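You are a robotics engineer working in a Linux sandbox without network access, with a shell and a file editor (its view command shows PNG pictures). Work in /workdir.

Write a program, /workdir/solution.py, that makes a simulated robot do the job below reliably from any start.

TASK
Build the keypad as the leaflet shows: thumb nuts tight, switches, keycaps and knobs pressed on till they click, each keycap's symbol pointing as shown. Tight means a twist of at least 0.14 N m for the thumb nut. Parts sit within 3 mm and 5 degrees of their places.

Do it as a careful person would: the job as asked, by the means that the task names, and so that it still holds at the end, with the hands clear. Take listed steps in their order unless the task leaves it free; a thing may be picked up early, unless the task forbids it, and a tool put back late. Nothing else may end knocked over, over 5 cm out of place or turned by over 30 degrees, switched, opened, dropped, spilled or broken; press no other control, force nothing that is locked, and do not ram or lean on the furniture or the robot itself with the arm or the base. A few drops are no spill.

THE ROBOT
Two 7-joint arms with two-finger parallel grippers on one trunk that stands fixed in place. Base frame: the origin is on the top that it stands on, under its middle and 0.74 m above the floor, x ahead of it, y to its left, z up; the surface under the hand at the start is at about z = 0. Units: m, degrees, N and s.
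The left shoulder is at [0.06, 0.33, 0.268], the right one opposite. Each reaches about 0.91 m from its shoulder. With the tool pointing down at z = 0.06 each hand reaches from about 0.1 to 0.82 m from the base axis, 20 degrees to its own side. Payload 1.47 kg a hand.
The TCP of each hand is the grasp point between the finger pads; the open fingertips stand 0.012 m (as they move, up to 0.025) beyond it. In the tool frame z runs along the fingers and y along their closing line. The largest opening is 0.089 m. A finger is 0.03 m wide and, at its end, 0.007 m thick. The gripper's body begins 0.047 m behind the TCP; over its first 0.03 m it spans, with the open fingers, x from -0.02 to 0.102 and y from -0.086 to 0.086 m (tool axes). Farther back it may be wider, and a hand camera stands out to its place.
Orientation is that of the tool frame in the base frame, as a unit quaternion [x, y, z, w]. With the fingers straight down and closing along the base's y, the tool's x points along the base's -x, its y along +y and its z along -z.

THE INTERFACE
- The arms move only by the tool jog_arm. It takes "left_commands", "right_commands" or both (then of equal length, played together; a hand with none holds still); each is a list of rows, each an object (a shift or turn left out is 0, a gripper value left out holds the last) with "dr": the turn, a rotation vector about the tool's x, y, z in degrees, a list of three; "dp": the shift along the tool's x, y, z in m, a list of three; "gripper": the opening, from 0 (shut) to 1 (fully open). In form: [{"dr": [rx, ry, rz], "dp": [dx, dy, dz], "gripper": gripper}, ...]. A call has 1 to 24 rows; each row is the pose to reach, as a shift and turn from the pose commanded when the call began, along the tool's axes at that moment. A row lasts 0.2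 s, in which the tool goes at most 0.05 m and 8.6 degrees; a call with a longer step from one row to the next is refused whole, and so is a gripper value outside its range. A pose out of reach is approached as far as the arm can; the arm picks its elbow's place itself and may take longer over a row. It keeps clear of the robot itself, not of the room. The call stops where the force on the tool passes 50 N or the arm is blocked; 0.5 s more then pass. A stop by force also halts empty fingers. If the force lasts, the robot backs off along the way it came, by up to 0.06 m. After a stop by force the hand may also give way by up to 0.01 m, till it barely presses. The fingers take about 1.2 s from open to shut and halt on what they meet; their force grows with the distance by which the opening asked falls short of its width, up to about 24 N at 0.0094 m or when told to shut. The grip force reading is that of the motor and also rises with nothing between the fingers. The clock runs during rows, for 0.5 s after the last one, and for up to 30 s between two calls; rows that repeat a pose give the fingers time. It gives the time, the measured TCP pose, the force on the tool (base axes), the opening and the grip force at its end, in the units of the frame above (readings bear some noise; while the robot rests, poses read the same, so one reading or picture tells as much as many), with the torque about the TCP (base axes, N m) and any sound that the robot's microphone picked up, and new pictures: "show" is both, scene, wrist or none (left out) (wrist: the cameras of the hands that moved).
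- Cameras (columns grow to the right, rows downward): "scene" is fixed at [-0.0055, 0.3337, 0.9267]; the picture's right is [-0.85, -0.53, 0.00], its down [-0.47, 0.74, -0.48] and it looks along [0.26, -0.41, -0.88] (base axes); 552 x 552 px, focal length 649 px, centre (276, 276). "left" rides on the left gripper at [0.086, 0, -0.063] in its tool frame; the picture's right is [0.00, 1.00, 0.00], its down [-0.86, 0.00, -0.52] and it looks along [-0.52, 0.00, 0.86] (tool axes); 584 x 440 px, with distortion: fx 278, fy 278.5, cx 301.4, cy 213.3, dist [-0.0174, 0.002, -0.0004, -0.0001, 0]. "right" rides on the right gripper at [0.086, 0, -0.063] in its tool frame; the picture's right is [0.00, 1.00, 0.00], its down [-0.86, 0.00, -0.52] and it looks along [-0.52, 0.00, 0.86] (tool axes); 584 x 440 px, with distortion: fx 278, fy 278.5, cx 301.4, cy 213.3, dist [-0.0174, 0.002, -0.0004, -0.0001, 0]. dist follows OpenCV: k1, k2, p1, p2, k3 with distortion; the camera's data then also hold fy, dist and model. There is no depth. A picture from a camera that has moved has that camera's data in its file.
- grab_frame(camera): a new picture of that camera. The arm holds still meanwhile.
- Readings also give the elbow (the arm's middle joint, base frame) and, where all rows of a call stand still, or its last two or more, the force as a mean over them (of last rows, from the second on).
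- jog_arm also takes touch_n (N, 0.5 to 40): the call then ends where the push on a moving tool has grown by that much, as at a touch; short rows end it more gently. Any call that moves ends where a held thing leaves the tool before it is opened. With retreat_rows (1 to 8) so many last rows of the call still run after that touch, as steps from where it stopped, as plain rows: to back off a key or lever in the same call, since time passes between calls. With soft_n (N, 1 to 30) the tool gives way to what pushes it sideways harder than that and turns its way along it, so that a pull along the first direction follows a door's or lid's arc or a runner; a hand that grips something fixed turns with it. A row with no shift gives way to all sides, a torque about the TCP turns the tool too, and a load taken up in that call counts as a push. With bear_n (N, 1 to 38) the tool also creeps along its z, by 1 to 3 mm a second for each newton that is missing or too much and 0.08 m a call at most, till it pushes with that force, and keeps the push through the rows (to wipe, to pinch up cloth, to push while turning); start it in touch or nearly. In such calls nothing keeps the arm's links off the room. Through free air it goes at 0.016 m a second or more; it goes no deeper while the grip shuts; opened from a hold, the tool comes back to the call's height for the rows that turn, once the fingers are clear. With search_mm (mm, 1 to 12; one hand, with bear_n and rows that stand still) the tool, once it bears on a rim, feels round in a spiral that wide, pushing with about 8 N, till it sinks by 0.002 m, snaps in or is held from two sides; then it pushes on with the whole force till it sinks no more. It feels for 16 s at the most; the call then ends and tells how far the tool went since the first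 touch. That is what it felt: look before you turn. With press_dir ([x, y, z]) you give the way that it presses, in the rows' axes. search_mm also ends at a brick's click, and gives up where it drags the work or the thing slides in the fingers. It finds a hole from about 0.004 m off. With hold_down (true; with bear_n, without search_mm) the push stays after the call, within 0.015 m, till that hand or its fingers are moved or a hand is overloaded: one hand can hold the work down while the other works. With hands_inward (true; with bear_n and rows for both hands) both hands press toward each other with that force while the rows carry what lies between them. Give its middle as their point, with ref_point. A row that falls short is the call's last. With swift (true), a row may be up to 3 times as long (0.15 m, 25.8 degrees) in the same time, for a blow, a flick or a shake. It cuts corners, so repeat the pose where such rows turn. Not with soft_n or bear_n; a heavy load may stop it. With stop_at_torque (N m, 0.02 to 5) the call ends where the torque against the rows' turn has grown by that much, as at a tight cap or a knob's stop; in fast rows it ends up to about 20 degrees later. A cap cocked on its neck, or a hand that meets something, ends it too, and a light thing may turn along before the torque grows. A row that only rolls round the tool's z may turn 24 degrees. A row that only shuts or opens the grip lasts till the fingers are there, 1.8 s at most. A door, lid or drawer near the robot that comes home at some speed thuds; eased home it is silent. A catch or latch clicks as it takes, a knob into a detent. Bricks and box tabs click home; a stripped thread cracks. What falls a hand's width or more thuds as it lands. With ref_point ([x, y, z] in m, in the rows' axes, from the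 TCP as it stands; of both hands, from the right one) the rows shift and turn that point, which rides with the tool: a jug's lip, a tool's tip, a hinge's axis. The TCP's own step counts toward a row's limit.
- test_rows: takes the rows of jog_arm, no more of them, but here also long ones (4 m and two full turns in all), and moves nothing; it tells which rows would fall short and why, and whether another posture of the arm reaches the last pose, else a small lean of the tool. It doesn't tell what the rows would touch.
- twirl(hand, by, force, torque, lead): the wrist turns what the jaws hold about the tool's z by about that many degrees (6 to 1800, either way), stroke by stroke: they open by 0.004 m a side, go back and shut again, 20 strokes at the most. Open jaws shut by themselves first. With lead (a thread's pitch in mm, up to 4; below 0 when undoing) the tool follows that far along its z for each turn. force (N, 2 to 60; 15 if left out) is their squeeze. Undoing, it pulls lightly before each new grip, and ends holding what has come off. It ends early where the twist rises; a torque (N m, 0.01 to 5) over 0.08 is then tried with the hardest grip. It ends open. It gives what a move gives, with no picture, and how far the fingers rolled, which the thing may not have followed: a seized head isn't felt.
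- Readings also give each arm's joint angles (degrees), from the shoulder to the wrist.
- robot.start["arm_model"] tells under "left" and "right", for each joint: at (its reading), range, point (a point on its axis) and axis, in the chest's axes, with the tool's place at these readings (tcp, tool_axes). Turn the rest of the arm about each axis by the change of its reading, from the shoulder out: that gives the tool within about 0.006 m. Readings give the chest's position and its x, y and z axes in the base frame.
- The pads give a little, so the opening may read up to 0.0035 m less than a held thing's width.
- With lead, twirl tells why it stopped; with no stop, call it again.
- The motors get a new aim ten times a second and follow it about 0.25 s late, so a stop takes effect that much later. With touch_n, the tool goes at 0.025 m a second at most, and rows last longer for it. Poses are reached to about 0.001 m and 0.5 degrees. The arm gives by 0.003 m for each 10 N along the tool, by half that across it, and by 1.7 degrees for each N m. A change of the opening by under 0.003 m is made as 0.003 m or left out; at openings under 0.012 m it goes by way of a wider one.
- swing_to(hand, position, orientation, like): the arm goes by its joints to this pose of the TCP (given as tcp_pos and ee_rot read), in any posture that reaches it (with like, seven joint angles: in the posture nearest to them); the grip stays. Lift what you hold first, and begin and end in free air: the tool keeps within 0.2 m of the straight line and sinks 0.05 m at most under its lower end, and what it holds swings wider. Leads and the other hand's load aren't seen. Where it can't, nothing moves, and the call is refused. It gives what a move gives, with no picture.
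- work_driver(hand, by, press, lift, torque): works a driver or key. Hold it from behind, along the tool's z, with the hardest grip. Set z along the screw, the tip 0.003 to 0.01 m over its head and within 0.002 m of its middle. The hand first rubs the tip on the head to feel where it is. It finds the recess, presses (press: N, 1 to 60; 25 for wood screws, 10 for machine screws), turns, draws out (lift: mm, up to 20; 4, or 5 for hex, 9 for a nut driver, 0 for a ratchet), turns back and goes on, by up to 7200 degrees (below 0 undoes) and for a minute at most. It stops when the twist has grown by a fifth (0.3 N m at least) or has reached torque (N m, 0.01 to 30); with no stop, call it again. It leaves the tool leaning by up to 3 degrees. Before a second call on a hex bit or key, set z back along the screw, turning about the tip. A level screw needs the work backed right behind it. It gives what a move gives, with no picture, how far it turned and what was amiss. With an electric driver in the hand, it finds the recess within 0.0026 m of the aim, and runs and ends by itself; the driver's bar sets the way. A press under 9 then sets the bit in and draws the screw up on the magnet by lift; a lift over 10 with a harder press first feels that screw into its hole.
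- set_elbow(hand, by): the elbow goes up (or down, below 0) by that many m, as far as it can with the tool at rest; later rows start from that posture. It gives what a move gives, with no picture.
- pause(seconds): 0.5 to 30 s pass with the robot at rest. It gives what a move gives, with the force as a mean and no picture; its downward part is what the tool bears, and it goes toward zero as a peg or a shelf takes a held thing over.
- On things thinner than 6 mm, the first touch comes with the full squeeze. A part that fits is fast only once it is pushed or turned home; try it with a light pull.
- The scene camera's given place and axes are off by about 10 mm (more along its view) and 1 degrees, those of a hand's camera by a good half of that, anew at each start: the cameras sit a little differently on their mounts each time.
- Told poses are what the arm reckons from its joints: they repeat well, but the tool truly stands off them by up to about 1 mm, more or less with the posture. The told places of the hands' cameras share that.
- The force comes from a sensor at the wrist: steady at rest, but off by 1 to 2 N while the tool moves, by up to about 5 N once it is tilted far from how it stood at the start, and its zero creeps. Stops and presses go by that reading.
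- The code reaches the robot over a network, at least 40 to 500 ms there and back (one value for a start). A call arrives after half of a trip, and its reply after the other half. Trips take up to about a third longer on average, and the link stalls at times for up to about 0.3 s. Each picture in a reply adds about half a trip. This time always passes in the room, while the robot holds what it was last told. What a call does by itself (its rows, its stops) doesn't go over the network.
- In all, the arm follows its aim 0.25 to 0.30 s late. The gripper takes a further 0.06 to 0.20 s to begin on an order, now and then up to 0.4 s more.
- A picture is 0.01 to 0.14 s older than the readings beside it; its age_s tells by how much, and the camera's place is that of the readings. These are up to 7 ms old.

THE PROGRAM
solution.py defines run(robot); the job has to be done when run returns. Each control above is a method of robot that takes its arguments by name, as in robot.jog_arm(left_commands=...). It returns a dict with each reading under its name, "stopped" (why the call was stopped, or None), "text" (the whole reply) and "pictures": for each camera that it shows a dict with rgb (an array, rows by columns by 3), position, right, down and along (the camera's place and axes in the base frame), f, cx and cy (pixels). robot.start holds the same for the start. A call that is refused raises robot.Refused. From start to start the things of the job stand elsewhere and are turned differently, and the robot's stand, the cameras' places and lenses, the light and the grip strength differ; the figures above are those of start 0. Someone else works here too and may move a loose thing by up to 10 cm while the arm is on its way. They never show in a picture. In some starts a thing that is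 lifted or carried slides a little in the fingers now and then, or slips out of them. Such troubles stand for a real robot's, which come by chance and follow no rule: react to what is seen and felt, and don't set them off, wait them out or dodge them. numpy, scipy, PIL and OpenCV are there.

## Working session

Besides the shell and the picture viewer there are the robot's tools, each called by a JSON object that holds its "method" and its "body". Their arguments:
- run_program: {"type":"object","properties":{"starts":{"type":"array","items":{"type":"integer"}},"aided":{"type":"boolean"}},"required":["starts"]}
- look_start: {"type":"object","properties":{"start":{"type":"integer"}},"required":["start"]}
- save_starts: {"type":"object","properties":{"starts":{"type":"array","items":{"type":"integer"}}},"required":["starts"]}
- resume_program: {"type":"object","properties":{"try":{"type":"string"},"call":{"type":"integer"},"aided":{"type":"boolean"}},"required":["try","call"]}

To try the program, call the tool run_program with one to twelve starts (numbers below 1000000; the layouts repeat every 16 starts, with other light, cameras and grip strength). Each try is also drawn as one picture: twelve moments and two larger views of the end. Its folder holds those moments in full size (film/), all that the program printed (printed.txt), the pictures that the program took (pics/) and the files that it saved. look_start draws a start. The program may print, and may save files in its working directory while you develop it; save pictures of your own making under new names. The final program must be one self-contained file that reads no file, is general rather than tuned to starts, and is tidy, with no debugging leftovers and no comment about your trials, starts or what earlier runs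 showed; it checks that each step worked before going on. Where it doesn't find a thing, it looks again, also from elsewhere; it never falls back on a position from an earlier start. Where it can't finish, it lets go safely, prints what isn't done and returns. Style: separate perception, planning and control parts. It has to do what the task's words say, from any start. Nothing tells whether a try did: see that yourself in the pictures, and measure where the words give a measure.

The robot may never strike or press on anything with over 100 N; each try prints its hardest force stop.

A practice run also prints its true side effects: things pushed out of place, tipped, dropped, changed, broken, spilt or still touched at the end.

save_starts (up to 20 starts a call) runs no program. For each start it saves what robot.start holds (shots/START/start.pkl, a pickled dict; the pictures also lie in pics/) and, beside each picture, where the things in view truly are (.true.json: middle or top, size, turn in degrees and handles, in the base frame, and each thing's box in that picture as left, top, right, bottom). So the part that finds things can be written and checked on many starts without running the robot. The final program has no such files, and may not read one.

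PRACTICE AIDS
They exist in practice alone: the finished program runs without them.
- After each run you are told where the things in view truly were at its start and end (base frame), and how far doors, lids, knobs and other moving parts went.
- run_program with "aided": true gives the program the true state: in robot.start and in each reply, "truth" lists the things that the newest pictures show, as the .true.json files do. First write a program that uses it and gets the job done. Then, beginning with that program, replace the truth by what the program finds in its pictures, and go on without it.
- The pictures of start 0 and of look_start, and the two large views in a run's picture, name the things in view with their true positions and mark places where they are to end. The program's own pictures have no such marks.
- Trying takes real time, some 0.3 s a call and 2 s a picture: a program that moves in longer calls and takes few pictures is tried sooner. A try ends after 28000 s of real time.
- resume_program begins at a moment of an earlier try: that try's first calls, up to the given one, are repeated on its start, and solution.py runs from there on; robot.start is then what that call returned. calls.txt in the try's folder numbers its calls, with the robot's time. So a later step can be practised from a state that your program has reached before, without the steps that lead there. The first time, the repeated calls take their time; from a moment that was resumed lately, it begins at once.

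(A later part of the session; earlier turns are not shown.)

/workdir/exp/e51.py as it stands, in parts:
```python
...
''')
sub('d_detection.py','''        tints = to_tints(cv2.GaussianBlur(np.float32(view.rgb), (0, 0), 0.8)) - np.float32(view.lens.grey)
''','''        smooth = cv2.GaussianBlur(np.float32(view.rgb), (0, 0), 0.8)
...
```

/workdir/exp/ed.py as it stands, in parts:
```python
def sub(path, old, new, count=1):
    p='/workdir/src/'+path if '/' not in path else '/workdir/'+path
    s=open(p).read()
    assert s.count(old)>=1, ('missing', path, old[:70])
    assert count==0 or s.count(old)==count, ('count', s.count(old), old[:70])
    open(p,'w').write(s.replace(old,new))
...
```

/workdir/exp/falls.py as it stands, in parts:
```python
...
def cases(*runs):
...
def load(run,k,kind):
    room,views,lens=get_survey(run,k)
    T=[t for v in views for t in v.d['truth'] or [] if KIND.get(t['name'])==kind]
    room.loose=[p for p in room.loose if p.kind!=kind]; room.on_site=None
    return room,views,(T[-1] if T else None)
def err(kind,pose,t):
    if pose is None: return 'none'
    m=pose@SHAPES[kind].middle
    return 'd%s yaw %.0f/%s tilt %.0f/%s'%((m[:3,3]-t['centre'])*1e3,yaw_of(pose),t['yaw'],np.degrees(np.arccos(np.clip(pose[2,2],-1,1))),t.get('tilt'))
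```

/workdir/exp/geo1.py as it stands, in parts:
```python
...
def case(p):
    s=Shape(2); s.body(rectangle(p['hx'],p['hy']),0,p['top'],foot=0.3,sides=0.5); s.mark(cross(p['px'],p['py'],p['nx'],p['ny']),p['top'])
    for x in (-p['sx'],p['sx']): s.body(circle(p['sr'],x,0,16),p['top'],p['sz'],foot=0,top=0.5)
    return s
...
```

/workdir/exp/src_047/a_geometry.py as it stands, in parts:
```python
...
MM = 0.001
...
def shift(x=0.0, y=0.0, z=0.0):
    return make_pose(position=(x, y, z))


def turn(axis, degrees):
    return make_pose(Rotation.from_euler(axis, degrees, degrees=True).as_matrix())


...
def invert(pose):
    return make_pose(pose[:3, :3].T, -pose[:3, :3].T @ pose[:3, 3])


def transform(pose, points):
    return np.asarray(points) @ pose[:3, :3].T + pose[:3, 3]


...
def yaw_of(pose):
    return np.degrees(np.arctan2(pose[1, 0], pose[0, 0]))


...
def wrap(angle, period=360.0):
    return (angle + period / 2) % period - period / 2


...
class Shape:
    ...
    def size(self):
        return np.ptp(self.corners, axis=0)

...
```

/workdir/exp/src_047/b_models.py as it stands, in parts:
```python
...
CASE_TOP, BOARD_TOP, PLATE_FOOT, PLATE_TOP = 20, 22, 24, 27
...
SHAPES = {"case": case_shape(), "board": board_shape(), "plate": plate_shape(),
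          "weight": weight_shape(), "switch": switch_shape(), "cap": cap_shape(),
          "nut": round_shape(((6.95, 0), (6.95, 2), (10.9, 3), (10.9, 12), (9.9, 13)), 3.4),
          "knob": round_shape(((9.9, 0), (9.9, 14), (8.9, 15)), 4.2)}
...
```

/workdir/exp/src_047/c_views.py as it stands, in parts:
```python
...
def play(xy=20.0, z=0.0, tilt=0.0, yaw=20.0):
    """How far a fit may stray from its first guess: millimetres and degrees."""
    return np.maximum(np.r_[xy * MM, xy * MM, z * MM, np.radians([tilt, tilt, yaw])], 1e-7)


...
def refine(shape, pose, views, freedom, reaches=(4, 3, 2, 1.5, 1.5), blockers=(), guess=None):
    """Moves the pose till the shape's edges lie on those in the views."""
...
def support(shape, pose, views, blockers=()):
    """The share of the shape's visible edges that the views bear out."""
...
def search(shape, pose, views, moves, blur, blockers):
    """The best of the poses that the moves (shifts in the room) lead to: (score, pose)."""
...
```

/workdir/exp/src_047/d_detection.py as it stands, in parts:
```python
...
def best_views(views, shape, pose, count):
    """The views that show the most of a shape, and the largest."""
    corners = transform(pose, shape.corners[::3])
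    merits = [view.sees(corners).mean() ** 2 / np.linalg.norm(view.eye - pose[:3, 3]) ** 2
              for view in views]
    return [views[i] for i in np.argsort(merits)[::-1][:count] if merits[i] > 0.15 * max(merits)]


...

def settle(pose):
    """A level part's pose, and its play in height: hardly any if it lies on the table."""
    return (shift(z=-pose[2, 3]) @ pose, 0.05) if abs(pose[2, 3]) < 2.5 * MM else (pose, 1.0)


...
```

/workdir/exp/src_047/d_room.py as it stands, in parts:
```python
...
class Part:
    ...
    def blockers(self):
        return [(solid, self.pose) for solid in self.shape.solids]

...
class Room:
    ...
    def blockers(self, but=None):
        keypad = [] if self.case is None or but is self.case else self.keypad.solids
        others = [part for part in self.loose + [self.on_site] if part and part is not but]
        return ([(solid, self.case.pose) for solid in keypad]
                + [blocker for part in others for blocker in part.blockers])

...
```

```bash
cd /workdir && cat src/f_control.py exp/x_fall.py exp/falls.py exp/t91.py exp/dev.py
```

```text
# ==========================================================================
# Control: moving, feeling and looking with one arm
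# ==========================================================================

CALL_ROWS = 24
CREEPING_PACE = 0.07
NUT_PITCH = 0.8


def legs(path):
    return [path[first:first + CALL_ROWS] for first in range(0, len(path), CALL_ROWS)]


class Setback(Exception):
    """A step didn't go as planned; the robot looks the table over and tries again."""


@dataclass
class Load:
    """A part in the fingers: its pose in the tool's frame, and how the camera saw it there."""
    part: Part
    width: float
    held: np.ndarray
    seen: np.ndarray


class Arm:
    """One arm. It keeps track of the commanded pose, from which the robot counts its rows."""

    def __init__(self, robot, hand):
        self.robot, self.hand, self.lens = robot, hand, Lens()
        self.load = None
        self.trim = np.zeros(3)  # The offset at which its last parts found their way in.
        self.rest(robot.start)

    def rest(self, reply):
        """Takes in a reply after which the commanded pose is the measured one."""
        self.reply = reply
        self.aim, self.aim_samples = self.pose, 3

    def reading(self, name):
        return self.reply[f"{self.hand}_{name}"]

    def reports(self, words):
        return words in self.reply["text"]

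    @property
    def pose(self):
        return make_pose(Rotation.from_quat(self.reading("ee_rot")).as_matrix(),
                         self.reading("tcp_pos"))

    @property
    def opening(self):
        return self.reading("grip_width")

    @property
    def outline(self):
        """Points all over the hand and what it holds, in the tool's frame."""
        points = hand_points(round(self.opening, 3))
        if self.load is None:
            return points
        corners = transform(self.load.held, self.load.part.shape.corners)
        return np.vstack([points, corners.repeat(2, 0)])

    def rows(self, path, opening=None):
        """Rows for a path; their turns run on past half a turn without a jump."""
        grip = {} if opening is None else {"gripper": float(np.clip(opening / FULL_OPENING, 0, 1))}
        rows, last = [], np.zeros(3)
        for step in (invert(self.aim) @ pose for pose in path):
            vector = rotation_vector(step)
            options = vector + np.outer((0, -360, 360), unit(vector))
            last = options[np.argmin(np.linalg.norm(options - last, axis=1))]
            rows.append(dict(dp=step[:3, 3].tolist(), dr=last.tolist(), **grip))
        return {f"{self.hand}_commands": rows}

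    def reaches(self, *paths):
        """Whether the arm can follow these paths, one after the other."""
        picks = [path[i] for path in paths for i in np.unique(
            np.linspace(len(path) - 1, 0, CALL_ROWS // len(paths)).round().astype(int))]
        if min(stretch(self.hand, pose) for pose in picks) < LEAST_STRETCH:
            return False
        try:
            return "every row is in reach" in self.robot.test_rows(**self.rows(picks))["text"]
        except self.robot.Refused:
            return False

    def jog(self, leg, opening=None, **options):
        """Plays one call's worth of poses; tells whether they ran to their end."""
        self.reply = self.robot.jog_arm(**self.rows(leg, opening), **options)
        done = not (self.reply["stopped"] or self.reports("out of reach"))
        if done:
            self.aim = leg[-1]
        elif self.reports("lies on the row's line"):
            line = unit((leg[-1] - [self.aim, *leg][-2])[:3, 3])
            nearest = min(leg, key=lambda pose: separation(pose, self.pose))
            self.aim = shift(*line * (line @ (self.pose - nearest)[:3, 3])) @ nearest
        else:
            self.rest(self.reply)
        if self.load and (self.reports("left the tool") or self.opening < 0.5 * self.load.width):
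            kind, self.load = self.load.part.kind, None
            raise Setback(f"the {NAMES[kind]} slipped out of the fingers")
        return done

    def arrive(self):
        """Lets a lagging arm catch up and makes up for its error; tells whether it got there."""
        target = self.aim
        for _ in range(3):
            error = invert(self.aim) @ self.pose
            if np.linalg.norm(error[:3, 3]) < 2.5 * MM:
                self.aim_samples = min(self.aim_samples + 1, 8)
                error = np.r_[error[:3, 3], np.radians(rotation_vector(error))]
                self.aim = self.aim @ small_pose(error / self.aim_samples)
                return True
            self.jog([self.aim] * 4)
            self.rest(self.reply)
            blocked = np.linalg.norm(self.reading("wrist_force")) > 12
            if (blocked or separation(self.aim, target) > 0.015
                    or not self.jog(straight_path(self.aim, target))):
                break
        return False

    def follow(self, path):
        """Runs along a path through free air; tells whether its end was reached."""
        return all(self.jog(leg) and self.arrive() for leg in legs(path))

    def move(self, target):
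        if not self.follow(straight_path(self.aim, target)):
            raise Setback("the arm was stopped on a short move")

    def rise(self, height=HOVER):
        self.follow(straight_path(self.aim, shift(z=height) @ self.aim))

    def back_off(self, length=HOVER):
        self.follow(straight_path(self.aim, backed_off(self.aim, length)))

    def creep(self, targets, force):
        """Goes slowly through poses; tells whether a touch of that force ended it."""
        stops = [self.aim, *targets]
        path = [pose for start, end in zip(stops, stops[1:])
                for pose in straight_path(start, end, CREEPING_PACE)]
        return not all(self.jog(leg, touch_n=force) for leg in legs(path))

    def route(self, end, obstacles):
        """The safest way to a pose that the arm can follow, or None."""
        ways = routes(self.hand, self.aim, end, self.outline, obstacles)[:4]
        return next(filter(self.reaches, ways), None)

    def fly(self, ends, obstacles):
        """Goes through free air to the first of the poses that is in reach; gives it, or None."""
        for end in ends:
            way = self.route(end, obstacles)
            if way and self.follow(way):
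                return end
            if way and self.reply["stopped"]:
                raise Setback("the arm was stopped on its way")
        return None

    @property
    def twisted(self):
        """Whether the elbow has wandered so far aside that the joints may run out."""
        joints = self.reading("joint angles")
        return abs(joints[2]) > 60 or abs(joints[4]) > 40

    def swing(self, end):
        """Goes by the joints to an upright pose in the air; failing that, it raises its elbow."""
        side = 1 if self.hand == "left" else -1
        like = [-side * bearing(self.hand, end)[0], -30, 0, 145, 0, 65,
                side * (wrist_angle(self.hand, end) - 180)]
        try:
            self.rest(self.robot.swing_to(
                hand=self.hand, position=end[:3, 3].tolist(), like=[float(angle) for angle in like],
                orientation=Rotation.from_matrix(end[:3, :3]).as_quat().tolist()))
        except self.robot.Refused:
            self.rest(self.robot.set_elbow(hand=self.hand, by=0.3))

    def grip(self, opening):
        self.jog([self.aim], opening)

    def release(self, slack=0.008):
        self.load = None
        self.grip(self.opening + slack)

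    def press(self, force):
        """Pushes down in small steps, up to a force or a click; tells whether it clicked.

        Under load the arm bends away from its shoulder, so each step leads a little toward it.
        """
        idle, clicked = np.array(self.reading("wrist_force")), False
        inward = unit(SHOULDERS[self.hand] - self.aim[:2, 3])
        for _ in range(14):
            push = self.reading("wrist_force") - idle
            depth = np.clip(0.3 * (force + 2 - push[2]), 1, 2.5)
            step = np.r_[0.4 * depth * inward + 0.15 * push[:2], -depth] * MM
            stopped = push[2] > force or not self.jog([shift(*step) @ self.aim] * 3)
            clicked = self.reports("snap")
            if clicked or stopped:
                break
        self.jog([make_pose(self.aim[:3, :3], self.pose[:3, 3])] * 2)
        self.rest(self.reply)
        return clicked

    def twirl(self, degrees, torque):
        """Screws down what lies between the fingers; tells whether the torque was reached."""
        self.load = None
        self.rest(self.robot.twirl(
            hand=self.hand, by=float(degrees), torque=torque, lead=NUT_PITCH))
        return self.reports("rose to the torque")

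    def look(self):
        picture = self.robot.grab_frame(camera=self.hand)["pictures"][self.hand]
        return View(picture, self.lens, self.pose, self.opening)
def _fall(job):
    room=job.room; seed=int(abs(SPY.start['left_tcp_pos'][0])*1e4); rng=np.random.default_rng(seed+int(time.time())%100000)
    site=FALL_SITE(seed)
    def drop(site):
        if room.on_site is not None:
            job.lay_in(site); log('WAS ON SITE'); room.fitted.pop(); room.keypad=case_shape(); F,room.fitted=room.fitted,[]
            for s in F: room.take_in(s)
            room.loose.append(Part(site.kind,room.case.pose@site.seat))
        arm,spin=job.fetch(site); log('RECOVERED',site.kind)
        for _ in range(20):
            if rng.random()<0.55: x,y,z,yaw=rng.uniform(-10,10),rng.choice((-1,1))*rng.uniform(20,52),site.rim+15,rng.uniform(-4,4)
            else: x,y,z,yaw=rng.uniform(-110,110),rng.uniform(-80,80),rng.uniform(54,85),rng.uniform(-35,35)
            if site is WEIGHT_SITE: x,y,z,yaw=rng.uniform(-90,90),rng.uniform(-45,45),rng.uniform(40,70),rng.uniform(-60,60)
            t=room.case.pose@flat_pose(x*MM,y*MM,z*MM,yaw+spin)@invert(arm.load.held)
            if Obstacles(room).risk(transform(t,arm.outline))<3 and arm.fly([t],Obstacles(room)) is not None: break
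        arm.release(0.02); arm.rise(0.03); arm.look()
        log('DROPPED',site.kind,np.array([x,y,z,yaw]).round(),[(transform(invert(room.case.pose),t['centre'])*1e3,t['yaw'],t.get('tilt')) for t in SPY.truth if kind_of(t)==site.kind])
        job.stale=True
    steps=list(job.steps())[:1+SITES.index(site)]
    job.steps=lambda:steps+[('drop',drop,site)]*FALLS+[('last',job.lay_in,site)]
FALLS=5; FALL_SITE=lambda seed:PLATE_SITE
EXPERIMENT=_fall
from lib import *
import re
def cases(*runs):
    for r in runs:
      for d in sorted(glob.glob('/workdir/runs/%s_start*'%r)):
        kind=None; fresh=False
        for l in open(d+'/log.txt'):
            if 'DROPPED' in l: kind=l.split('DROPPED')[1].split()[0]; fresh=True
            m=re.search(r'SURVEY (\d+)',l)
            if m and fresh:
                fresh=False; yield d.split('/')[-1],int(m.group(1)),kind
def load(run,k,kind):
    room,views,lens=get_survey(run,k)
    T=[t for v in views for t in v.d['truth'] or [] if KIND.get(t['name'])==kind]
    room.loose=[p for p in room.loose if p.kind!=kind]; room.on_site=None
    return room,views,(T[-1] if T else None)
def err(kind,pose,t):
    if pose is None: return 'none'
    m=pose@SHAPES[kind].middle
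    return 'd%s yaw %.0f/%s tilt %.0f/%s'%((m[:3,3]-t['centre'])*1e3,yaw_of(pose),t['yaw'],np.degrees(np.arccos(np.clip(pose[2,2],-1,1))),t.get('tilt'))
from falls import *
for run,k,kind in cases('051'):
    room,views,t=load(run,k,kind); room.loose=[]; B=room.blockers(); shape=SHAPES[kind]; yaws=np.arange(0,180,5)
    print(run,k,'true',transform(invert(room.case.pose),t['centre'])*1e3,t['yaw'],t.get('tilt'))
    for floor in (0,0.02):
        cm=fuse(views,floor+0.014,() if floor else B,colour_measure(kind))[...,0]
        P=peaks([patch_score(cm,shape.size,y) for y in yaws],0.076,4,0.03)
        t0=time.time(); q,pose=find_large(kind,views,B,floor=floor)
        print('   floor',floor,[(round(float(s),2),round(1e3*(x-t['centre'][0])),round(1e3*(y-t['centre'][1])),round(wrap(yaws[i]-t['yaw'],180))) for s,x,y,i in P],'q %.2f'%q,err(kind,pose,t),'%.0fs'%(time.time()-t0))

# ---------------------------------------------------------------- development only
import re, resource, pickle, os, time, traceback
np.set_printoptions(suppress=True, linewidth=220, precision=2)
KIND={'keypad case':'case','switch plate':'plate','circuit board':'board','brass weight':'weight','key switch':'switch','thumb nut':'nut','dial knob':'knob'}
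def kind_of(t): return KIND.get(t['name'],t['name'].split()[0])
class Spy:
    def __init__(s, robot):
        s.r=robot; s.start=robot.start; s.Refused=robot.Refused; s.n=0; s.truth=robot.start.get('truth'); s.t=0
    def __getattr__(s, name):
        f=getattr(s.r,name)
        def call(**kw):
            s.n+=1
            try: r=f(**kw)
            except s.Refused as e: log('REFUSED',name,str(e)[:200]); raise
            if r.get('truth'): s.truth=r['truth']
            s.t=r.get('t',s.t)
            if name=='test_rows':
                if 'every row is in reach' not in r['text']: log('  short',re.sub(r'hand would fall short: row [\d, ]+ \(| \(1 is at the shoulder\)','',re.sub(r'\s+',' ',r['text']))[:80])
            elif name!='grab_frame':
                ex=[l.replace("the force on the tool changed by as much as was asked; the commanded pose now lies on the row's line, as far along as the tool got",'touch').replace('; the commanded pose is now the measured one','') for l in r['text'].split('\n') if not l.startswith(('left_','right_','chest','t:','left joints','right joints','stops so far'))]
                h=kw.get('hand') or ('left' if 'left_commands' in kw else 'right')
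                if ex or PRESSING or 'bear_n' in kw or 'touch_n' in kw or name!='jog_arm':
                    a=JOB.arms[h]; s_=''
                    if a.load and JOB.room.case is not None:
                        P=make_pose(Rotation.from_quat(r[h+'_ee_rot']).as_matrix(),r[h+'_tcp_pos']); s_='part %s'%pp(invert(JOB.room.case.pose)@P@a.load.held)
                    log('  ',name[:5],h[0],{k:v for k,v in kw.items() if 'commands' not in k and k not in('hand','lead','like','position','orientation')},'z %.1f'%(r[h+'_tcp_pos'][2]*1e3),'F',r[h+'_wrist_force'],'w %.1f'%(1e3*r[h+'_grip_width']),s_,[x[:200] for x in ex])
            return r
        return call
SPY=JOB=None; LOG=open('log.txt','w'); NV=[0]
def log(*a): print(f'[{SPY.n} {SPY.t:.0f}s v{NV[0]-1}]',*a,file=LOG,flush=True)
def pp(p): return np.r_[p[:3,3]*1e3,rotation_vector(p@turn('z',-yaw_of(p)))[:2],yaw_of(p)]
def near_truth(part):
    T=[t for t in SPY.truth or [] if kind_of(t)==part.kind]
    if not T: return ''
    t=min(T,key=lambda t:np.linalg.norm(t['centre']-part.middle[:3,3])); return 'true d%s yaw %s tilt %s'%((t['centre']-part.middle[:3,3])*1e3,t['yaw'],t['tilt'])
def room_state(r):
    P=lambda p: None if p is None else (p.kind,p.pose,p.doubtful)
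    return dict(case=P(r.case),fitted=[SITES.index(s) for s in r.fitted],loose=[P(p) for p in r.loose],on_site=P(r.on_site),failed=list(r.failed_grasps),mirages=list(r.mirages))
def hook(cls,name,after=None,before=None):
    f=getattr(cls,name) if not isinstance(cls,dict) else cls[name]
    def g(*a,**k):
        c=before(*a,**k) if before else None
        r=f(*a,**k)
        if after: after(r,c,*a,**k)
        return r
    if isinstance(cls,dict): cls[name]=g
    else: setattr(cls,name,g)
def _look(v,c,a):
    v.index=NV[0]; NV[0]+=1; L=a.load
    pickle.dump(dict(pic=v.picture,hand=a.hand,tool=v.tool,opening=v.opening,mount=a.lens.mount,grey=a.lens.grey,truth=SPY.truth,n=SPY.n,room=room_state(JOB.room),load=L and (L.part.kind,L.held,L.seen),joints=a.reading('joint angles')),open(f'view{v.index:03d}.pkl','wb'))
hook(Arm,'look',_look)
def _follow(r,c,a,path,*x,**k):
    if not r and path and not a.reply['stopped']: log('  NOT ARRIVED',a.hand,pp(invert(path[-1])@a.pose),'J',a.reading('joint angles'),'rows',len(path))
hook(Arm,'follow',_follow)
def _closer(r,c,p,views,bl): log('  closer',p.kind,r,'sup %.2f'%support(p.shape,p.pose,views,bl),'d',pp(invert(c)@p.pose),'z %.1f'%(p.pose[2,3]*1e3),'col %.2f'%colour_share(p,views,bl),near_truth(p),
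    *(['sym',np.array([w[0] for w in read_symbol(p.kind,p.pose,views[-1:],bl)[:2]])] if p.kind in CAP_COLOURS else []))
hook(Part,'look_closer',_closer,lambda p,*a:p.pose)
def _round(r,c,p,views,bl): log('  ROUND',p.kind,r,'views',[v.index for v in views],'sup %.2f'%support(p.shape,p.pose,views,bl),'col %.2f'%colour_share(p,views,bl),'from',c[:3,3]*1e3,'to',p.middle[:3,3]*1e3,'tilt %.0f'%np.degrees(np.arccos(np.clip(p.pose[2,2],-1,1))),near_truth(p))
hook(Part,'look_round',_round,lambda p,*a:p.middle)
def _track(r,c,room,views,guess=None,blockers=()): log('  track',r,'sup %.2f'%support(room.keypad,room.case.pose,views,blockers),'d',pp(invert(c)@room.case.pose)[[0,1,2,5]],'z %.1f'%(room.case.pose[2,3]*1e3))
hook(Room,'track_keypad',_track,lambda r,*a,**k:r.case.pose)
def _inspect(r,c,room,site,views): log('  inspect',site.kind,*(['none'] if r is None else [pp(invert(room.case.pose@site.seat)@r.pose),'sup %.2f'%support(r.shape,r.pose,views),'col %.2f'%colour_share(r,views),near_truth(r)]))
hook(Room,'inspect',_inspect)
def _inhand(r,c,part,held,view,resting): log('  inhand',part.kind,'rest' if resting else 'air','sup %.2f'%r[0],'d(tool)',(r[1][:3,3]-held[:3,3])*1e3,rotation_vector(r[1]@invert(held)),near_truth(Part(part.kind,view.tool@r[1])))
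hook(globals(),'see_in_hand',_inhand)
def _survey(r,c,job,site=None):
    room=job.room; log('SURVEY',job.surveys,'cpu %.0f'%(time.process_time()-c),'views',len(job.views),'mem',resource.getrusage(0).ru_maxrss>>10,'case',room.case and pp(room.case.pose)[[0,1,2,5]],'missing',{k:room.missing(k) for k in COUNTS if room.missing(k)},'odd',[(p.kind,pp(p.pose)) for p in room.loose if tilt_of(p.pose)>3 or p.toppled or p.pose[2,3]>0.004])
    pickle.dump(dict(room=room_state(room),clutter=room.clutter,views=job.views,lens={h:(a.lens.mount,a.lens.grey) for h,a in job.arms.items()}),open(f'survey{job.surveys}.pkl','wb'))
hook(Job,'survey',_survey,lambda *a:time.process_time())
hook(Job,'find_strays',None,lambda job,views:setattr(job,'views',[v.index for v in views]))
PRESSING=[]; hook(Arm,'press',lambda r,c,a,f:(PRESSING.clear(),log('  PRESSED',f,r)),lambda *a:PRESSING.append(1))
def _choose(r,c,job,parts,site): p,g=r; log('CHOOSE',p.kind,pp(p.pose)[[0,1,2,5]],g.hand,g.purpose,'cost %.1f'%g.cost,'head %.0f wrist %.0f tilt %.0f'%(heading(g.tool),wrist_angle(g.hand,g.tool),tilt_of(g.tool)),'open %.0f'%(g.opening*1e3),'spin %.0f'%g.spin,'span %.3f'%stretch(g.hand,g.tool))
hook(Job,'choose',_choose)
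hook(Job,'set_down',lambda r,c,job,arm,flip=False: log('SET DOWN',c.kind,pp(c.pose),'flip' if flip else ''),lambda job,arm,flip=False: arm.load.part)
hook(Job,'feel_top',lambda r,c,*a: log('  top %.1f'%r))
def _step(job,step,site=None):
    k=len(STEPS); STEPS.append(0); log('STEP',k,step.__name__,site and (site.kind,site.x,site.y),'call',SPY.n)
    pickle.dump(dict(n=SPY.n,room=room_state(job.room),clutter=job.room.clutter,surveys=job.surveys,stale=job.stale,busy=job.busy_hand,arms={h:(a.aim,a.aim_samples,a.lens.mount,a.lens.grey) for h,a in job.arms.items()}),open(f'step{k:02d}.pkl','wb'))
STEPS=[]; hook(Job,'persist',None,_step)
_si=Setback.__init__
def _sinit(s,*a): _si(s,*a); log('SETBACK',*a)
Setback.__init__=_sinit
def load_room(room,d):
    P=lambda p: None if p is None else Part(*p)
    room.case,room.loose=P(d['case']),[P(p) for p in d['loose']]; room.failed_grasps,room.mirages=d['failed'],d['mirages']
    for i in d['fitted']: room.take_in(SITES[i])
    room.on_site=P(d['on_site'])
ATTEMPTS=4; RESUME=None; LAST=99; EXPERIMENT=None
_ji=Job.__init__
def _jinit(job,robot):
    global JOB; _ji(job,robot); JOB=job
    first=0
    if RESUME:
        first=RESUME[1]; d=pickle.load(open(f'/workdir/runs/{RESUME[0]}/step{first:02d}.pkl','rb')); SPY.n=d['n']; STEPS.extend([0]*first)
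        load_room(job.room,d['room']); job.room.clutter=d['clutter']; job.surveys,job.stale,job.busy_hand=d['surveys'],d['stale'],d['busy']
        for h,a in job.arms.items(): a.aim,a.aim_samples,a.lens.mount,a.lens.grey=d['arms'][h]
    steps=list(job.steps())[first:LAST+1]; job.steps=lambda: steps
    if EXPERIMENT: EXPERIMENT(job)
Job.__init__=_jinit
_run=run
def run(robot):
    global SPY; SPY=Spy(robot); t0=time.time()
    try: _run(SPY)
    except Exception: log(traceback.format_exc()); print(traceback.format_exc()[-900:])
    log('END real %.0f cpu %.0f'%(time.time()-t0,time.process_time()))
```

```bash
cd /workdir && cat src/a_geometry.py exp/lib.py exp/ed.py; nproc; free -g | head -2
```

```text
"""Builds the six-key shortcut keypad with a two-armed robot.

The file has five parts: geometry and part models, perception, planning,
control, and the job that ties them together. Lengths are in metres and angles
in degrees; part models are written in millimetres. Poses are 4 x 4 matrices.
"""

import contextlib
import functools
import itertools
import math
import operator
from dataclasses import dataclass, replace

import cv2
import numpy as np
from scipy.spatial.transform import Rotation

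MM = 0.001
HANDS = ("left", "right")
by_score = operator.itemgetter(0)  # Sorts tuples that begin with a score or a cost.


# ==========================================================================
# Geometry
# ==========================================================================

def make_pose(rotation=np.eye(3), position=(0, 0, 0)):
    pose = np.eye(4)
    pose[:3, :3], pose[:3, 3] = rotation, position
    return pose


def shift(x=0.0, y=0.0, z=0.0):
    return make_pose(position=(x, y, z))


def turn(axis, degrees):
    return make_pose(Rotation.from_euler(axis, degrees, degrees=True).as_matrix())


def flat_pose(x, y, z, yaw):
    return shift(x, y, z) @ turn("z", yaw)


def invert(pose):
    return make_pose(pose[:3, :3].T, -pose[:3, :3].T @ pose[:3, 3])


def transform(pose, points):
    return np.asarray(points) @ pose[:3, :3].T + pose[:3, 3]


def small_pose(vector):
    """The pose given by a shift and a rotation vector in radians."""
    return make_pose(Rotation.from_rotvec(vector[3:]).as_matrix(), vector[:3])


def rotation_vector(pose):
    return Rotation.from_matrix(pose[:3, :3]).as_rotvec(degrees=True)


def yaw_of(pose):
    return np.degrees(np.arctan2(pose[1, 0], pose[0, 0]))


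def tilt_of(pose):
    return np.degrees(np.arccos(min(1.0, abs(pose[2, 2]))))


def wrap(angle, period=360.0):
    return (angle + period / 2) % period - period / 2


def separation(pose, other):
    return np.linalg.norm(pose[:3, 3] - other[:3, 3])


def gap(pose, other):
    """The horizontal distance between two poses."""
    return np.linalg.norm(pose[:2, 3] - other[:2, 3])


def unit(vectors):
    return vectors / np.maximum(np.linalg.norm(vectors, axis=-1, keepdims=True), 1e-12)


def rectangle(half_x, half_y, x=0.0, y=0.0):
    return np.array([(1, -1), (1, 1), (-1, 1), (-1, -1)]) * (half_x, half_y) + (x, y)


def circle(radius, x=0.0, y=0.0, corners=24):
    angles = np.arange(corners) * 2 * np.pi / corners
    return radius * np.stack([np.cos(angles), np.sin(angles)], 1) + (x, y)


def cross(arm_x, half_y, half_x, arm_y):
    """The outline of two crossed bars, one along x and one along y."""
    half = [(arm_x, -half_y), (arm_x, half_y), (half_x, half_y), (half_x, arm_y),
            (-half_x, arm_y), (-half_x, half_y)]
    return np.concatenate([half, np.negative(half)])


def lift_ring(outline, z):
    return np.column_stack([outline, np.full(len(outline), z)]) * MM


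class Solid:
    """A convex body between two outlines that run counter-clockwise."""

    def __init__(self, low, z_low, high, z_high):
        self.low, self.high = lift_ring(low, z_low), lift_ring(high, z_high)
        self.sides = unit(np.cross(np.roll(self.low, -1, 0) - self.low, self.high - self.low))
        self.normals = np.vstack([self.sides, (0, 0, -1), (0, 0, 1)])
        self.offsets = np.r_[np.sum(self.sides * self.low, 1), -z_low * MM, z_high * MM]
        self.corners = np.vstack([self.low, self.high])

    def depth(self, points):
        """How far the points lie inside (below 0: about how far outside)."""
        return np.min(self.offsets - points @ self.normals.T, axis=-1)

    def hides(self, points, eye, margin):
        near = points @ self.normals.T - self.offsets - margin
        far = eye @ self.normals.T - self.offsets - margin
        crossing = near / np.where(near == far, 1e-12, near - far)
        enter = np.where(near > 0, np.where(far < 0, crossing, 2.0), 0.0).max(1)
        leave = np.where((far > 0) & (near <= 0), crossing, 1.0).min(1)
        return enter < leave


class Shape:
    """A part as solids and as sample points on the edges that a camera can see."""

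    def __init__(self, spacing):
        self.spacing = spacing * MM
        self.solids = []
        self.edges = np.zeros((0, 16))

    def line(self, start, end, face_a, face_b, weight=1.0, outline_only=False, ridge=False):
        length = np.linalg.norm(end - start)
        count = max(1, int(length / self.spacing))
        along = (np.arange(count)[:, None] + 0.5) / count
        common = np.r_[(end - start) / length, face_a, face_b, length / count, weight,
                       outline_only, ridge]
        rows = np.hstack([start + along * (end - start), np.tile(common, (count, 1))])
        self.edges = np.vstack([self.edges, rows])

    def mark(self, outline, z, up=1, **style):
        """An outline on a level face."""
        ring = lift_ring(outline, z)
        for start, end in zip(ring, np.roll(ring, -1, 0)):
            self.line(start, end, (0, 0, up), (0, 0, up), **style)

    def body(self, low, z_low, z_high, high=None, foot=0.5, top=1.0, sides=1.0):
        """A solid; foot, top and sides weigh its lower, upper and rising edges."""
        solid = Solid(low, z_low, low if high is None else high, z_high)
        self.solids.append(solid)
        count = len(low)
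        for i, normal in enumerate(solid.sides):
            j = (i + 1) % count
            if foot:
                self.line(solid.low[i], solid.low[j], normal, (0, 0, -1), foot)
            if top:
                self.line(solid.high[i], solid.high[j], normal, (0, 0, 1), top)
            if sides:
                self.line(solid.low[j], solid.high[j], normal, solid.sides[j], sides,
                          outline_only=count > 4)

    def facing(self, eye):
        """The edge samples that the part itself doesn't hide from an eye in its frame."""
        rays = eye - self.edges[:, :3]
        sees_a = np.sum(rays * self.edges[:, 6:9], 1) > 0
        sees_b = np.sum(rays * self.edges[:, 9:12], 1) > 0
        edges = self.edges[np.where(self.edges[:, 14] > 0, sees_a ^ sees_b, sees_a | sees_b)]
        for solid in self.solids:
            edges = edges[~solid.hides(edges[:, :3], eye, -0.05 * MM)]
        return edges

    def add(self, other, pose):
        """Takes in another shape that stands upright at a pose in this one's frame."""
        edges = other.edges.copy()
        edges[:, :3] = transform(pose, edges[:, :3])
        edges[:, 3:12] = (edges[:, 3:12].reshape(-1, 3, 3) @ pose[:3, :3].T).reshape(-1, 9)
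        self.edges = np.vstack([self.edges, edges])
        for solid in other.solids:
            low, high = (transform(pose, ring) / MM for ring in (solid.low, solid.high))
            self.solids.append(Solid(low[:, :2], low[0, 2], high[:, :2], high[0, 2]))

    @property
    def corners(self):
        return np.vstack([solid.corners for solid in self.solids])

    @property
    def size(self):
        return np.ptp(self.corners, axis=0)

    @property
    def middle(self):
        return shift(z=self.size[2] / 2)
import sys,pickle,glob,time; sys.path.insert(0,'/workdir/exp')
for f in sorted(glob.glob('/workdir/src/[a-z]_*.py')): exec(compile(open(f).read(),f,'exec'))
from mont import *
np.set_printoptions(suppress=True,linewidth=200,precision=2)
def draw(v,items,scale=3,box=None,col=None):
    im=cv2.resize((255*(v.rgb[:,:,::-1]/255.)**0.7).astype(np.uint8),None,fx=scale,fy=scale,interpolation=cv2.INTER_CUBIC); U=[]
    for shape,pose in items:
        o=Outline(v,shape,pose); off,cl=o.measure(1.5)
        if len(off): U.append(o.pixels)
        for u,a,c in zip(o.pixels,off,cl): cv2.circle(im,tuple(np.round((u+0.5)*scale-0.5).astype(int)),1 if scale>2 else 0,(0,255,0) if abs(a)<0.9 and c>0.4 else (0,0,255),-1)
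    if box:
        c=((U[0].min(0)+U[0].max(0))/2*scale) if U else np.array(im.shape[1::-1])/2; im=cv2.getRectSubPix(im,box,tuple(map(float,c)))
    return im
def load_views(run):
    L=pickle.load(open(f'/workdir/runs/{run}/log.pkl','rb')); lens={h:Lens() for h in HANDS}; V=[]
    for d in L:
        if d['hand'] in HANDS:
            v=View(d['pic'],lens[d['hand']],make_pose(d['R'],d['p']),d['w']); v.hand=d['hand']; v.name=d['name']; V.append(v)
    return L,V,lens
KIND={'keypad case':'case','switch plate':'plate','circuit board':'board','brass weight':'weight','key switch':'switch','thumb nut':'nut','dial knob':'knob'}
def truths(L):
    T={}
    for d in L:
        for t in d['truth'] or []:
            k=KIND.get(t['name'],t['name'].split()[0] if 'keycap' in t['name'] else None)
            if k: T[k,tuple(t['centre'])]=dict(t,kind=k)
    return list(T.values())
SURVEYS=['004_start0']+['006_start%d'%s for s in (1,2,3,5,6,9,11,13,14,15)]
def survey(run):
    P=pickle.load(open('/workdir/exp/prep.pkl','rb'))[run]; L,V,lens=load_views(run)
    for h in HANDS: lens[h].mount=P['mount'][h]; lens[h].grey=P['grey'][h]
    return V,P['T'],P['large']
def rundir(run):
    import os
    return f'/workdir/runs/{run}' if os.path.isdir(f'/workdir/runs/{run}') else sorted(glob.glob(f'/workdir/runs/{run}*'))[-1]
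def get_room(d):
    room=Room(); P=lambda p: None if p is None else Part(*p)
    room.case,room.loose=P(d['case']),[P(p) for p in d['loose']]; room.failed_grasps,room.mirages=d['failed'],d['mirages']
    for i in d['fitted']: room.take_in(SITES[i])
    room.on_site=P(d['on_site']); return room
def get_view(run,i,lens=None):
    d=pickle.load(open(f'{rundir(run)}/view{i:03d}.pkl','rb'))
    if lens is None: lens=Lens(); lens.mount,lens.grey=d['mount'],d['grey']
    elif isinstance(lens,dict): lens=lens[d['hand']]
    v=View(d['pic'],lens,d['tool'],d['opening']); v.d=d; v.hand=d['hand']; v.room=get_room(d['room']); v.index=i; return v
def get_survey(run,k):
    d=pickle.load(open(f'{rundir(run)}/survey{k}.pkl','rb')); lens={}
    for h in HANDS: lens[h]=Lens(); lens[h].mount,lens[h].grey=d['lens'][h]
    room=get_room(d['room']); room.clutter=d['clutter']
    return room,[get_view(run,i,lens) for i in d['views']],lens
def pp(p): return np.r_[p[:3,3]*1e3,rotation_vector(p@turn('z',-yaw_of(p)))[:2],yaw_of(p)]
def sub(path, old, new, count=1):
    p='/workdir/src/'+path if '/' not in path else '/workdir/'+path
    s=open(p).read()
    assert s.count(old)>=1, ('missing', path, old[:70])
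    assert count==0 or s.count(old)==count, ('count', s.count(old), old[:70])
    open(p,'w').write(s.replace(old,new))
def block(path, start, end, new):
    p='/workdir/src/'+path if '/' not in path else '/workdir/'+path
    s=open(p).read(); assert s.count(start)==1,('start',s.count(start),start); i=s.index(start); j=s.index(end,i+len(start)) if end else len(s)
    open(p,'w').write(s[:i]+new+s[j:])
2
               total        used        free      shared  buff/cache   available
Mem:               3           0           3           0           0           3
```

```bash
cd /workdir/exp && cat > t92.py <<'E'
from falls import *
for run,k,kind in cases('051'):
    room,views,t=load(run,k,kind); room.loose=[]; B=room.blockers(); shape=SHAPES[kind]
    c=transform(invert(room.case.pose),t['centre'])*1e3
    print(run,k,'true',c,'yaw %.0f'%wrap(t['yaw']-yaw_of(room.case.pose),360),t.get('tilt'),t.get('size'))
E
python3 t92.py; cat t90.py
```

```text
051_start65 3 true [-13.33 -48.2   13.72] yaw -0 26 [0.19, 0.058, 0.003]
051_start67 2 true [ -2.05 -47.01  14.96] yaw -1 28 [0.19, 0.058, 0.003]
051_start68 2 true [ -2.28 -48.03  13.97] yaw -0 27 [0.19, 0.058, 0.003]
051_start71 2 true [ 3.56 56.63 17.65] yaw -1 10 [0.19, 0.058, 0.003]
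051_start73 3 true [-2.73 31.34 22.56] yaw 0 48 [0.19, 0.058, 0.003]
051_start74 2 true [  3.33 -36.77  19.77] yaw 5 28 [0.19, 0.058, 0.003]
051_start76 2 true [-75.52  64.8    5.91] yaw 2 12 [0.19, 0.058, 0.003]
051_start79 3 true [  1.6  -53.54  17.77] yaw 7 16 [0.19, 0.058, 0.003]
051_start79 5 true [ 1.32 36.88 21.41] yaw -3 14 [0.19, 0.058, 0.003]
from lib import *
import re
T=[]
for d in sorted(glob.glob('/workdir/runs/%s_start*'%sys.argv[1])):
    for l in open(d+'/log.txt'):
        if 'DROPPED' in l:
            i=int(re.search(r' v(\d+)\]',l).group(1)); v=pickle.load(open(f'{d}/view{i:03d}.pkl','rb'))
            im=(255*(v['pic']['rgb'][:,:,::-1]/255.)**0.8).astype(np.uint8)[40:400]
            im=cv2.resize(im,None,fx=0.65,fy=0.65,interpolation=cv2.INTER_AREA); cv2.putText(im,d.split('start')[1]+' v%d'%i,(4,18),0,0.6,(0,255,255),2); T.append(im)
while len(T)%4: T.append(np.zeros_like(T[0]))
cv2.imwrite('/workdir/v/a.png',np.vstack([np.hstack(T[i:i+4]) for i in range(0,len(T),4)]))
```

```bash
cd /workdir/exp && cat > e90.py <<'E'
from ed import *
sub('d_detection.py','''def settle(pose):''','''def find_leaning(kind, case, views, blockers):
    """The best match for a wide part that leans on the front or back of a case: (support, pose)."""
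    shape, guesses = SHAPES[kind], []
    slides = np.array(list(itertools.product(range(-90, 91, 4), (-2, 2, 6), [0]))) * MM
    for side in (0, 180):
        rim = case @ turn("z", side) @ shift(0, -SHAPES["case"].size[1] / 2, CASE_TOP * MM)
        near = best_views([view for view in views if transform(invert(rim), view.eye)[1] < 0.05]
                          or views, shape, rim, 4)
        for yaw, tilt, flip in itertools.product(range(-6, 7, 2), range(21, 70, 7), (0, 180)):
            downhill = CASE_TOP * MM / np.sin(np.radians(tilt)) - shape.size[1] / 2
            slope = rim @ turn("z", yaw) @ turn("x", tilt) @ shift(y=-downhill)
            guesses.append(search(shape, slope @ turn("z", flip), near, slides @ slope[:3, :3].T,
                                  1.5, blockers) + (near,))
    fits = []
    for _, guess, near in sorted(guesses, key=by_score, reverse=True)[:8]:
        pose = refine(shape, guess, near, play(z=5, tilt=5), (6, 5, 4, 3, 2, 1.5, 1.5), blockers)
        fits.append((support(shape, pose, near, blockers), pose))
    return max(fits, key=by_score)


def settle(pose):''')
E
python3 e90.py; cat > t93.py <<'E'
from falls import *
for run,k,kind in cases('051'):
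    room,views,t=load(run,k,kind); room.loose=[]; B=room.blockers(); shape=SHAPES[kind]
    t0=time.time(); q,pose=find_leaning(kind,room.case.pose,views,B)
    print(run,k,'q %.2f'%q,err(kind,pose,t),'%.0fs'%(time.time()-t0))
E
python3 t93.py
```

```text
051_start65 3 q 0.78 d[0.13 0.04 0.39] yaw -90/-90.0 tilt 26/26 4s
051_start67 2 q 0.80 d[ 0.14 -0.03 -1.03] yaw -83/-83.0 tilt 27/28 4s
051_start68 2 q 0.64 d[-0.74  0.13 -0.76] yaw -99/-99.0 tilt 26/27 4s
051_start71 2 q 0.93 d[-0.2   0.21  0.12] yaw -88/-88.0 tilt 10/10 5s
051_start73 3 q 0.53 d[-1.93  0.82  0.41] yaw -96/-96.0 tilt 46/48 5s
051_start74 2 q 0.85 d[-0.32  0.7   0.49] yaw -84/-84.0 tilt 27/28 5s
051_start76 2 q 0.32 d[-0.95  0.93  6.06] yaw -94/-91.0 tilt 11/12 4s
051_start79 3 q 0.68 d[ 0.22 -1.22  1.8 ] yaw -83/-83.0 tilt 17/16 3s
051_start79 5 q 0.78 d[ 0.78 -0.85  0.88] yaw -93/-93.0 tilt 14/14 5s
```

```bash
cd /workdir && for k in plate board weight; do echo $k; grep -h "inspect $k" runs/0{3[7-9],4[0-9],5[01]}_start*/log.txt | grep -o "sup [0-9.]*" | awk '{printf "%.1f\n", int($2*20)/20+0.001}' | sort | uniq -c | tr '\n' ' '; echo; done; grep -h "inspect \(plate\|board\)" runs/0{3[7-9],4[0-9],5[01]}_start*/log.txt | grep "sup 0\.[3-5]" | cut -c1-200; grep -h "touch_n" runs/045_start*/log.txt | grep "w 5[0-9]" | head -3 | cut -c1-200
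```

```text
plate
      8 0.4       4 0.5      14 0.9      20 1.0 
board
      2 0.8      40 0.9 
weight

[175 266s v45]   inspect plate [ 0.28 -0.1  -0.35 -7.81  0.03 -0.09] sup 0.48 col 0.26 true d[-36.83  -3.51  -5.36] yaw -84.0 tilt 28
[231 347s v62]   inspect plate [ 0.18  0.31 -0.41 -8.32 -0.43  0.18] sup 0.40 col 0.22 true d[-36.91  -3.43  -4.41] yaw -84.0 tilt 28
[234 360s v63]   inspect plate [-0.77  0.13 -1.4  -7.22  0.43 -0.27] sup 0.45 col 0.31 true d[-36.69  -4.36  -3.42] yaw -84.0 tilt 28
[284 418s v79]   inspect plate [ 0.25  0.06 -0.41 -9.74 -0.29 -0.18] sup 0.47 col 0.26 true d[-36.61  -3.5   -4.71] yaw -84.0 tilt 28
[345 500s v96]   inspect plate [ 0.23 -0.25 -0.64 -6.18 -0.33 -0.18] sup 0.44 col 0.26 true d[-36.36  -3.89  -5.9 ] yaw -84.0 tilt 28
[496 718s v126]   inspect plate [ 0.7  -0.08 -0.54  2.86  0.73 -0.74] sup 0.44 col 0.36 true d[37.03 -0.61 -3.55] yaw -93.0 tilt 14
[502 735s v127]   inspect plate [-0.33 -1.39 -1.85  1.82  1.2  -0.28] sup 0.37 col 0.31 true d[38.31 -1.63 -2.25] yaw -93.0 tilt 14
[552 793s v143]   inspect plate [ 0.73 -0.3  -1.19  4.09 -0.54  0.15] sup 0.47 col 0.37 true d[37.45 -0.31 -3.18] yaw -93.0 tilt 14
[615 874s v161]   inspect plate [ 0.59 -0.45 -0.83  3.91 -0.47 -0.63] sup 0.42 col 0.36 true d[36.94 -0.57 -4.04] yaw -93.0 tilt 14
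[668 944s v178]   inspect plate [ 0.98 -0.47 -2.33  4.26  0.2  -0.84] sup 0.44 col 0.33 true d[37.19 -0.39 -2.92] yaw -93.0 tilt 14
[671 957s v179]   inspect plate [ 0.26 -0.76 -1.63  5.49 -0.49 -0.63] sup 0.37 col 0.28 true d[37.51 -1.14 -3.62] yaw -93.0 tilt 14
[721 1017s v195]   inspect plate [ 0.72  0.13 -0.84  3.87 -0.9  -0.15] sup 0.44 col 0.36 true d[37.23 -0.51 -3.35] yaw -93.0 tilt 14
```

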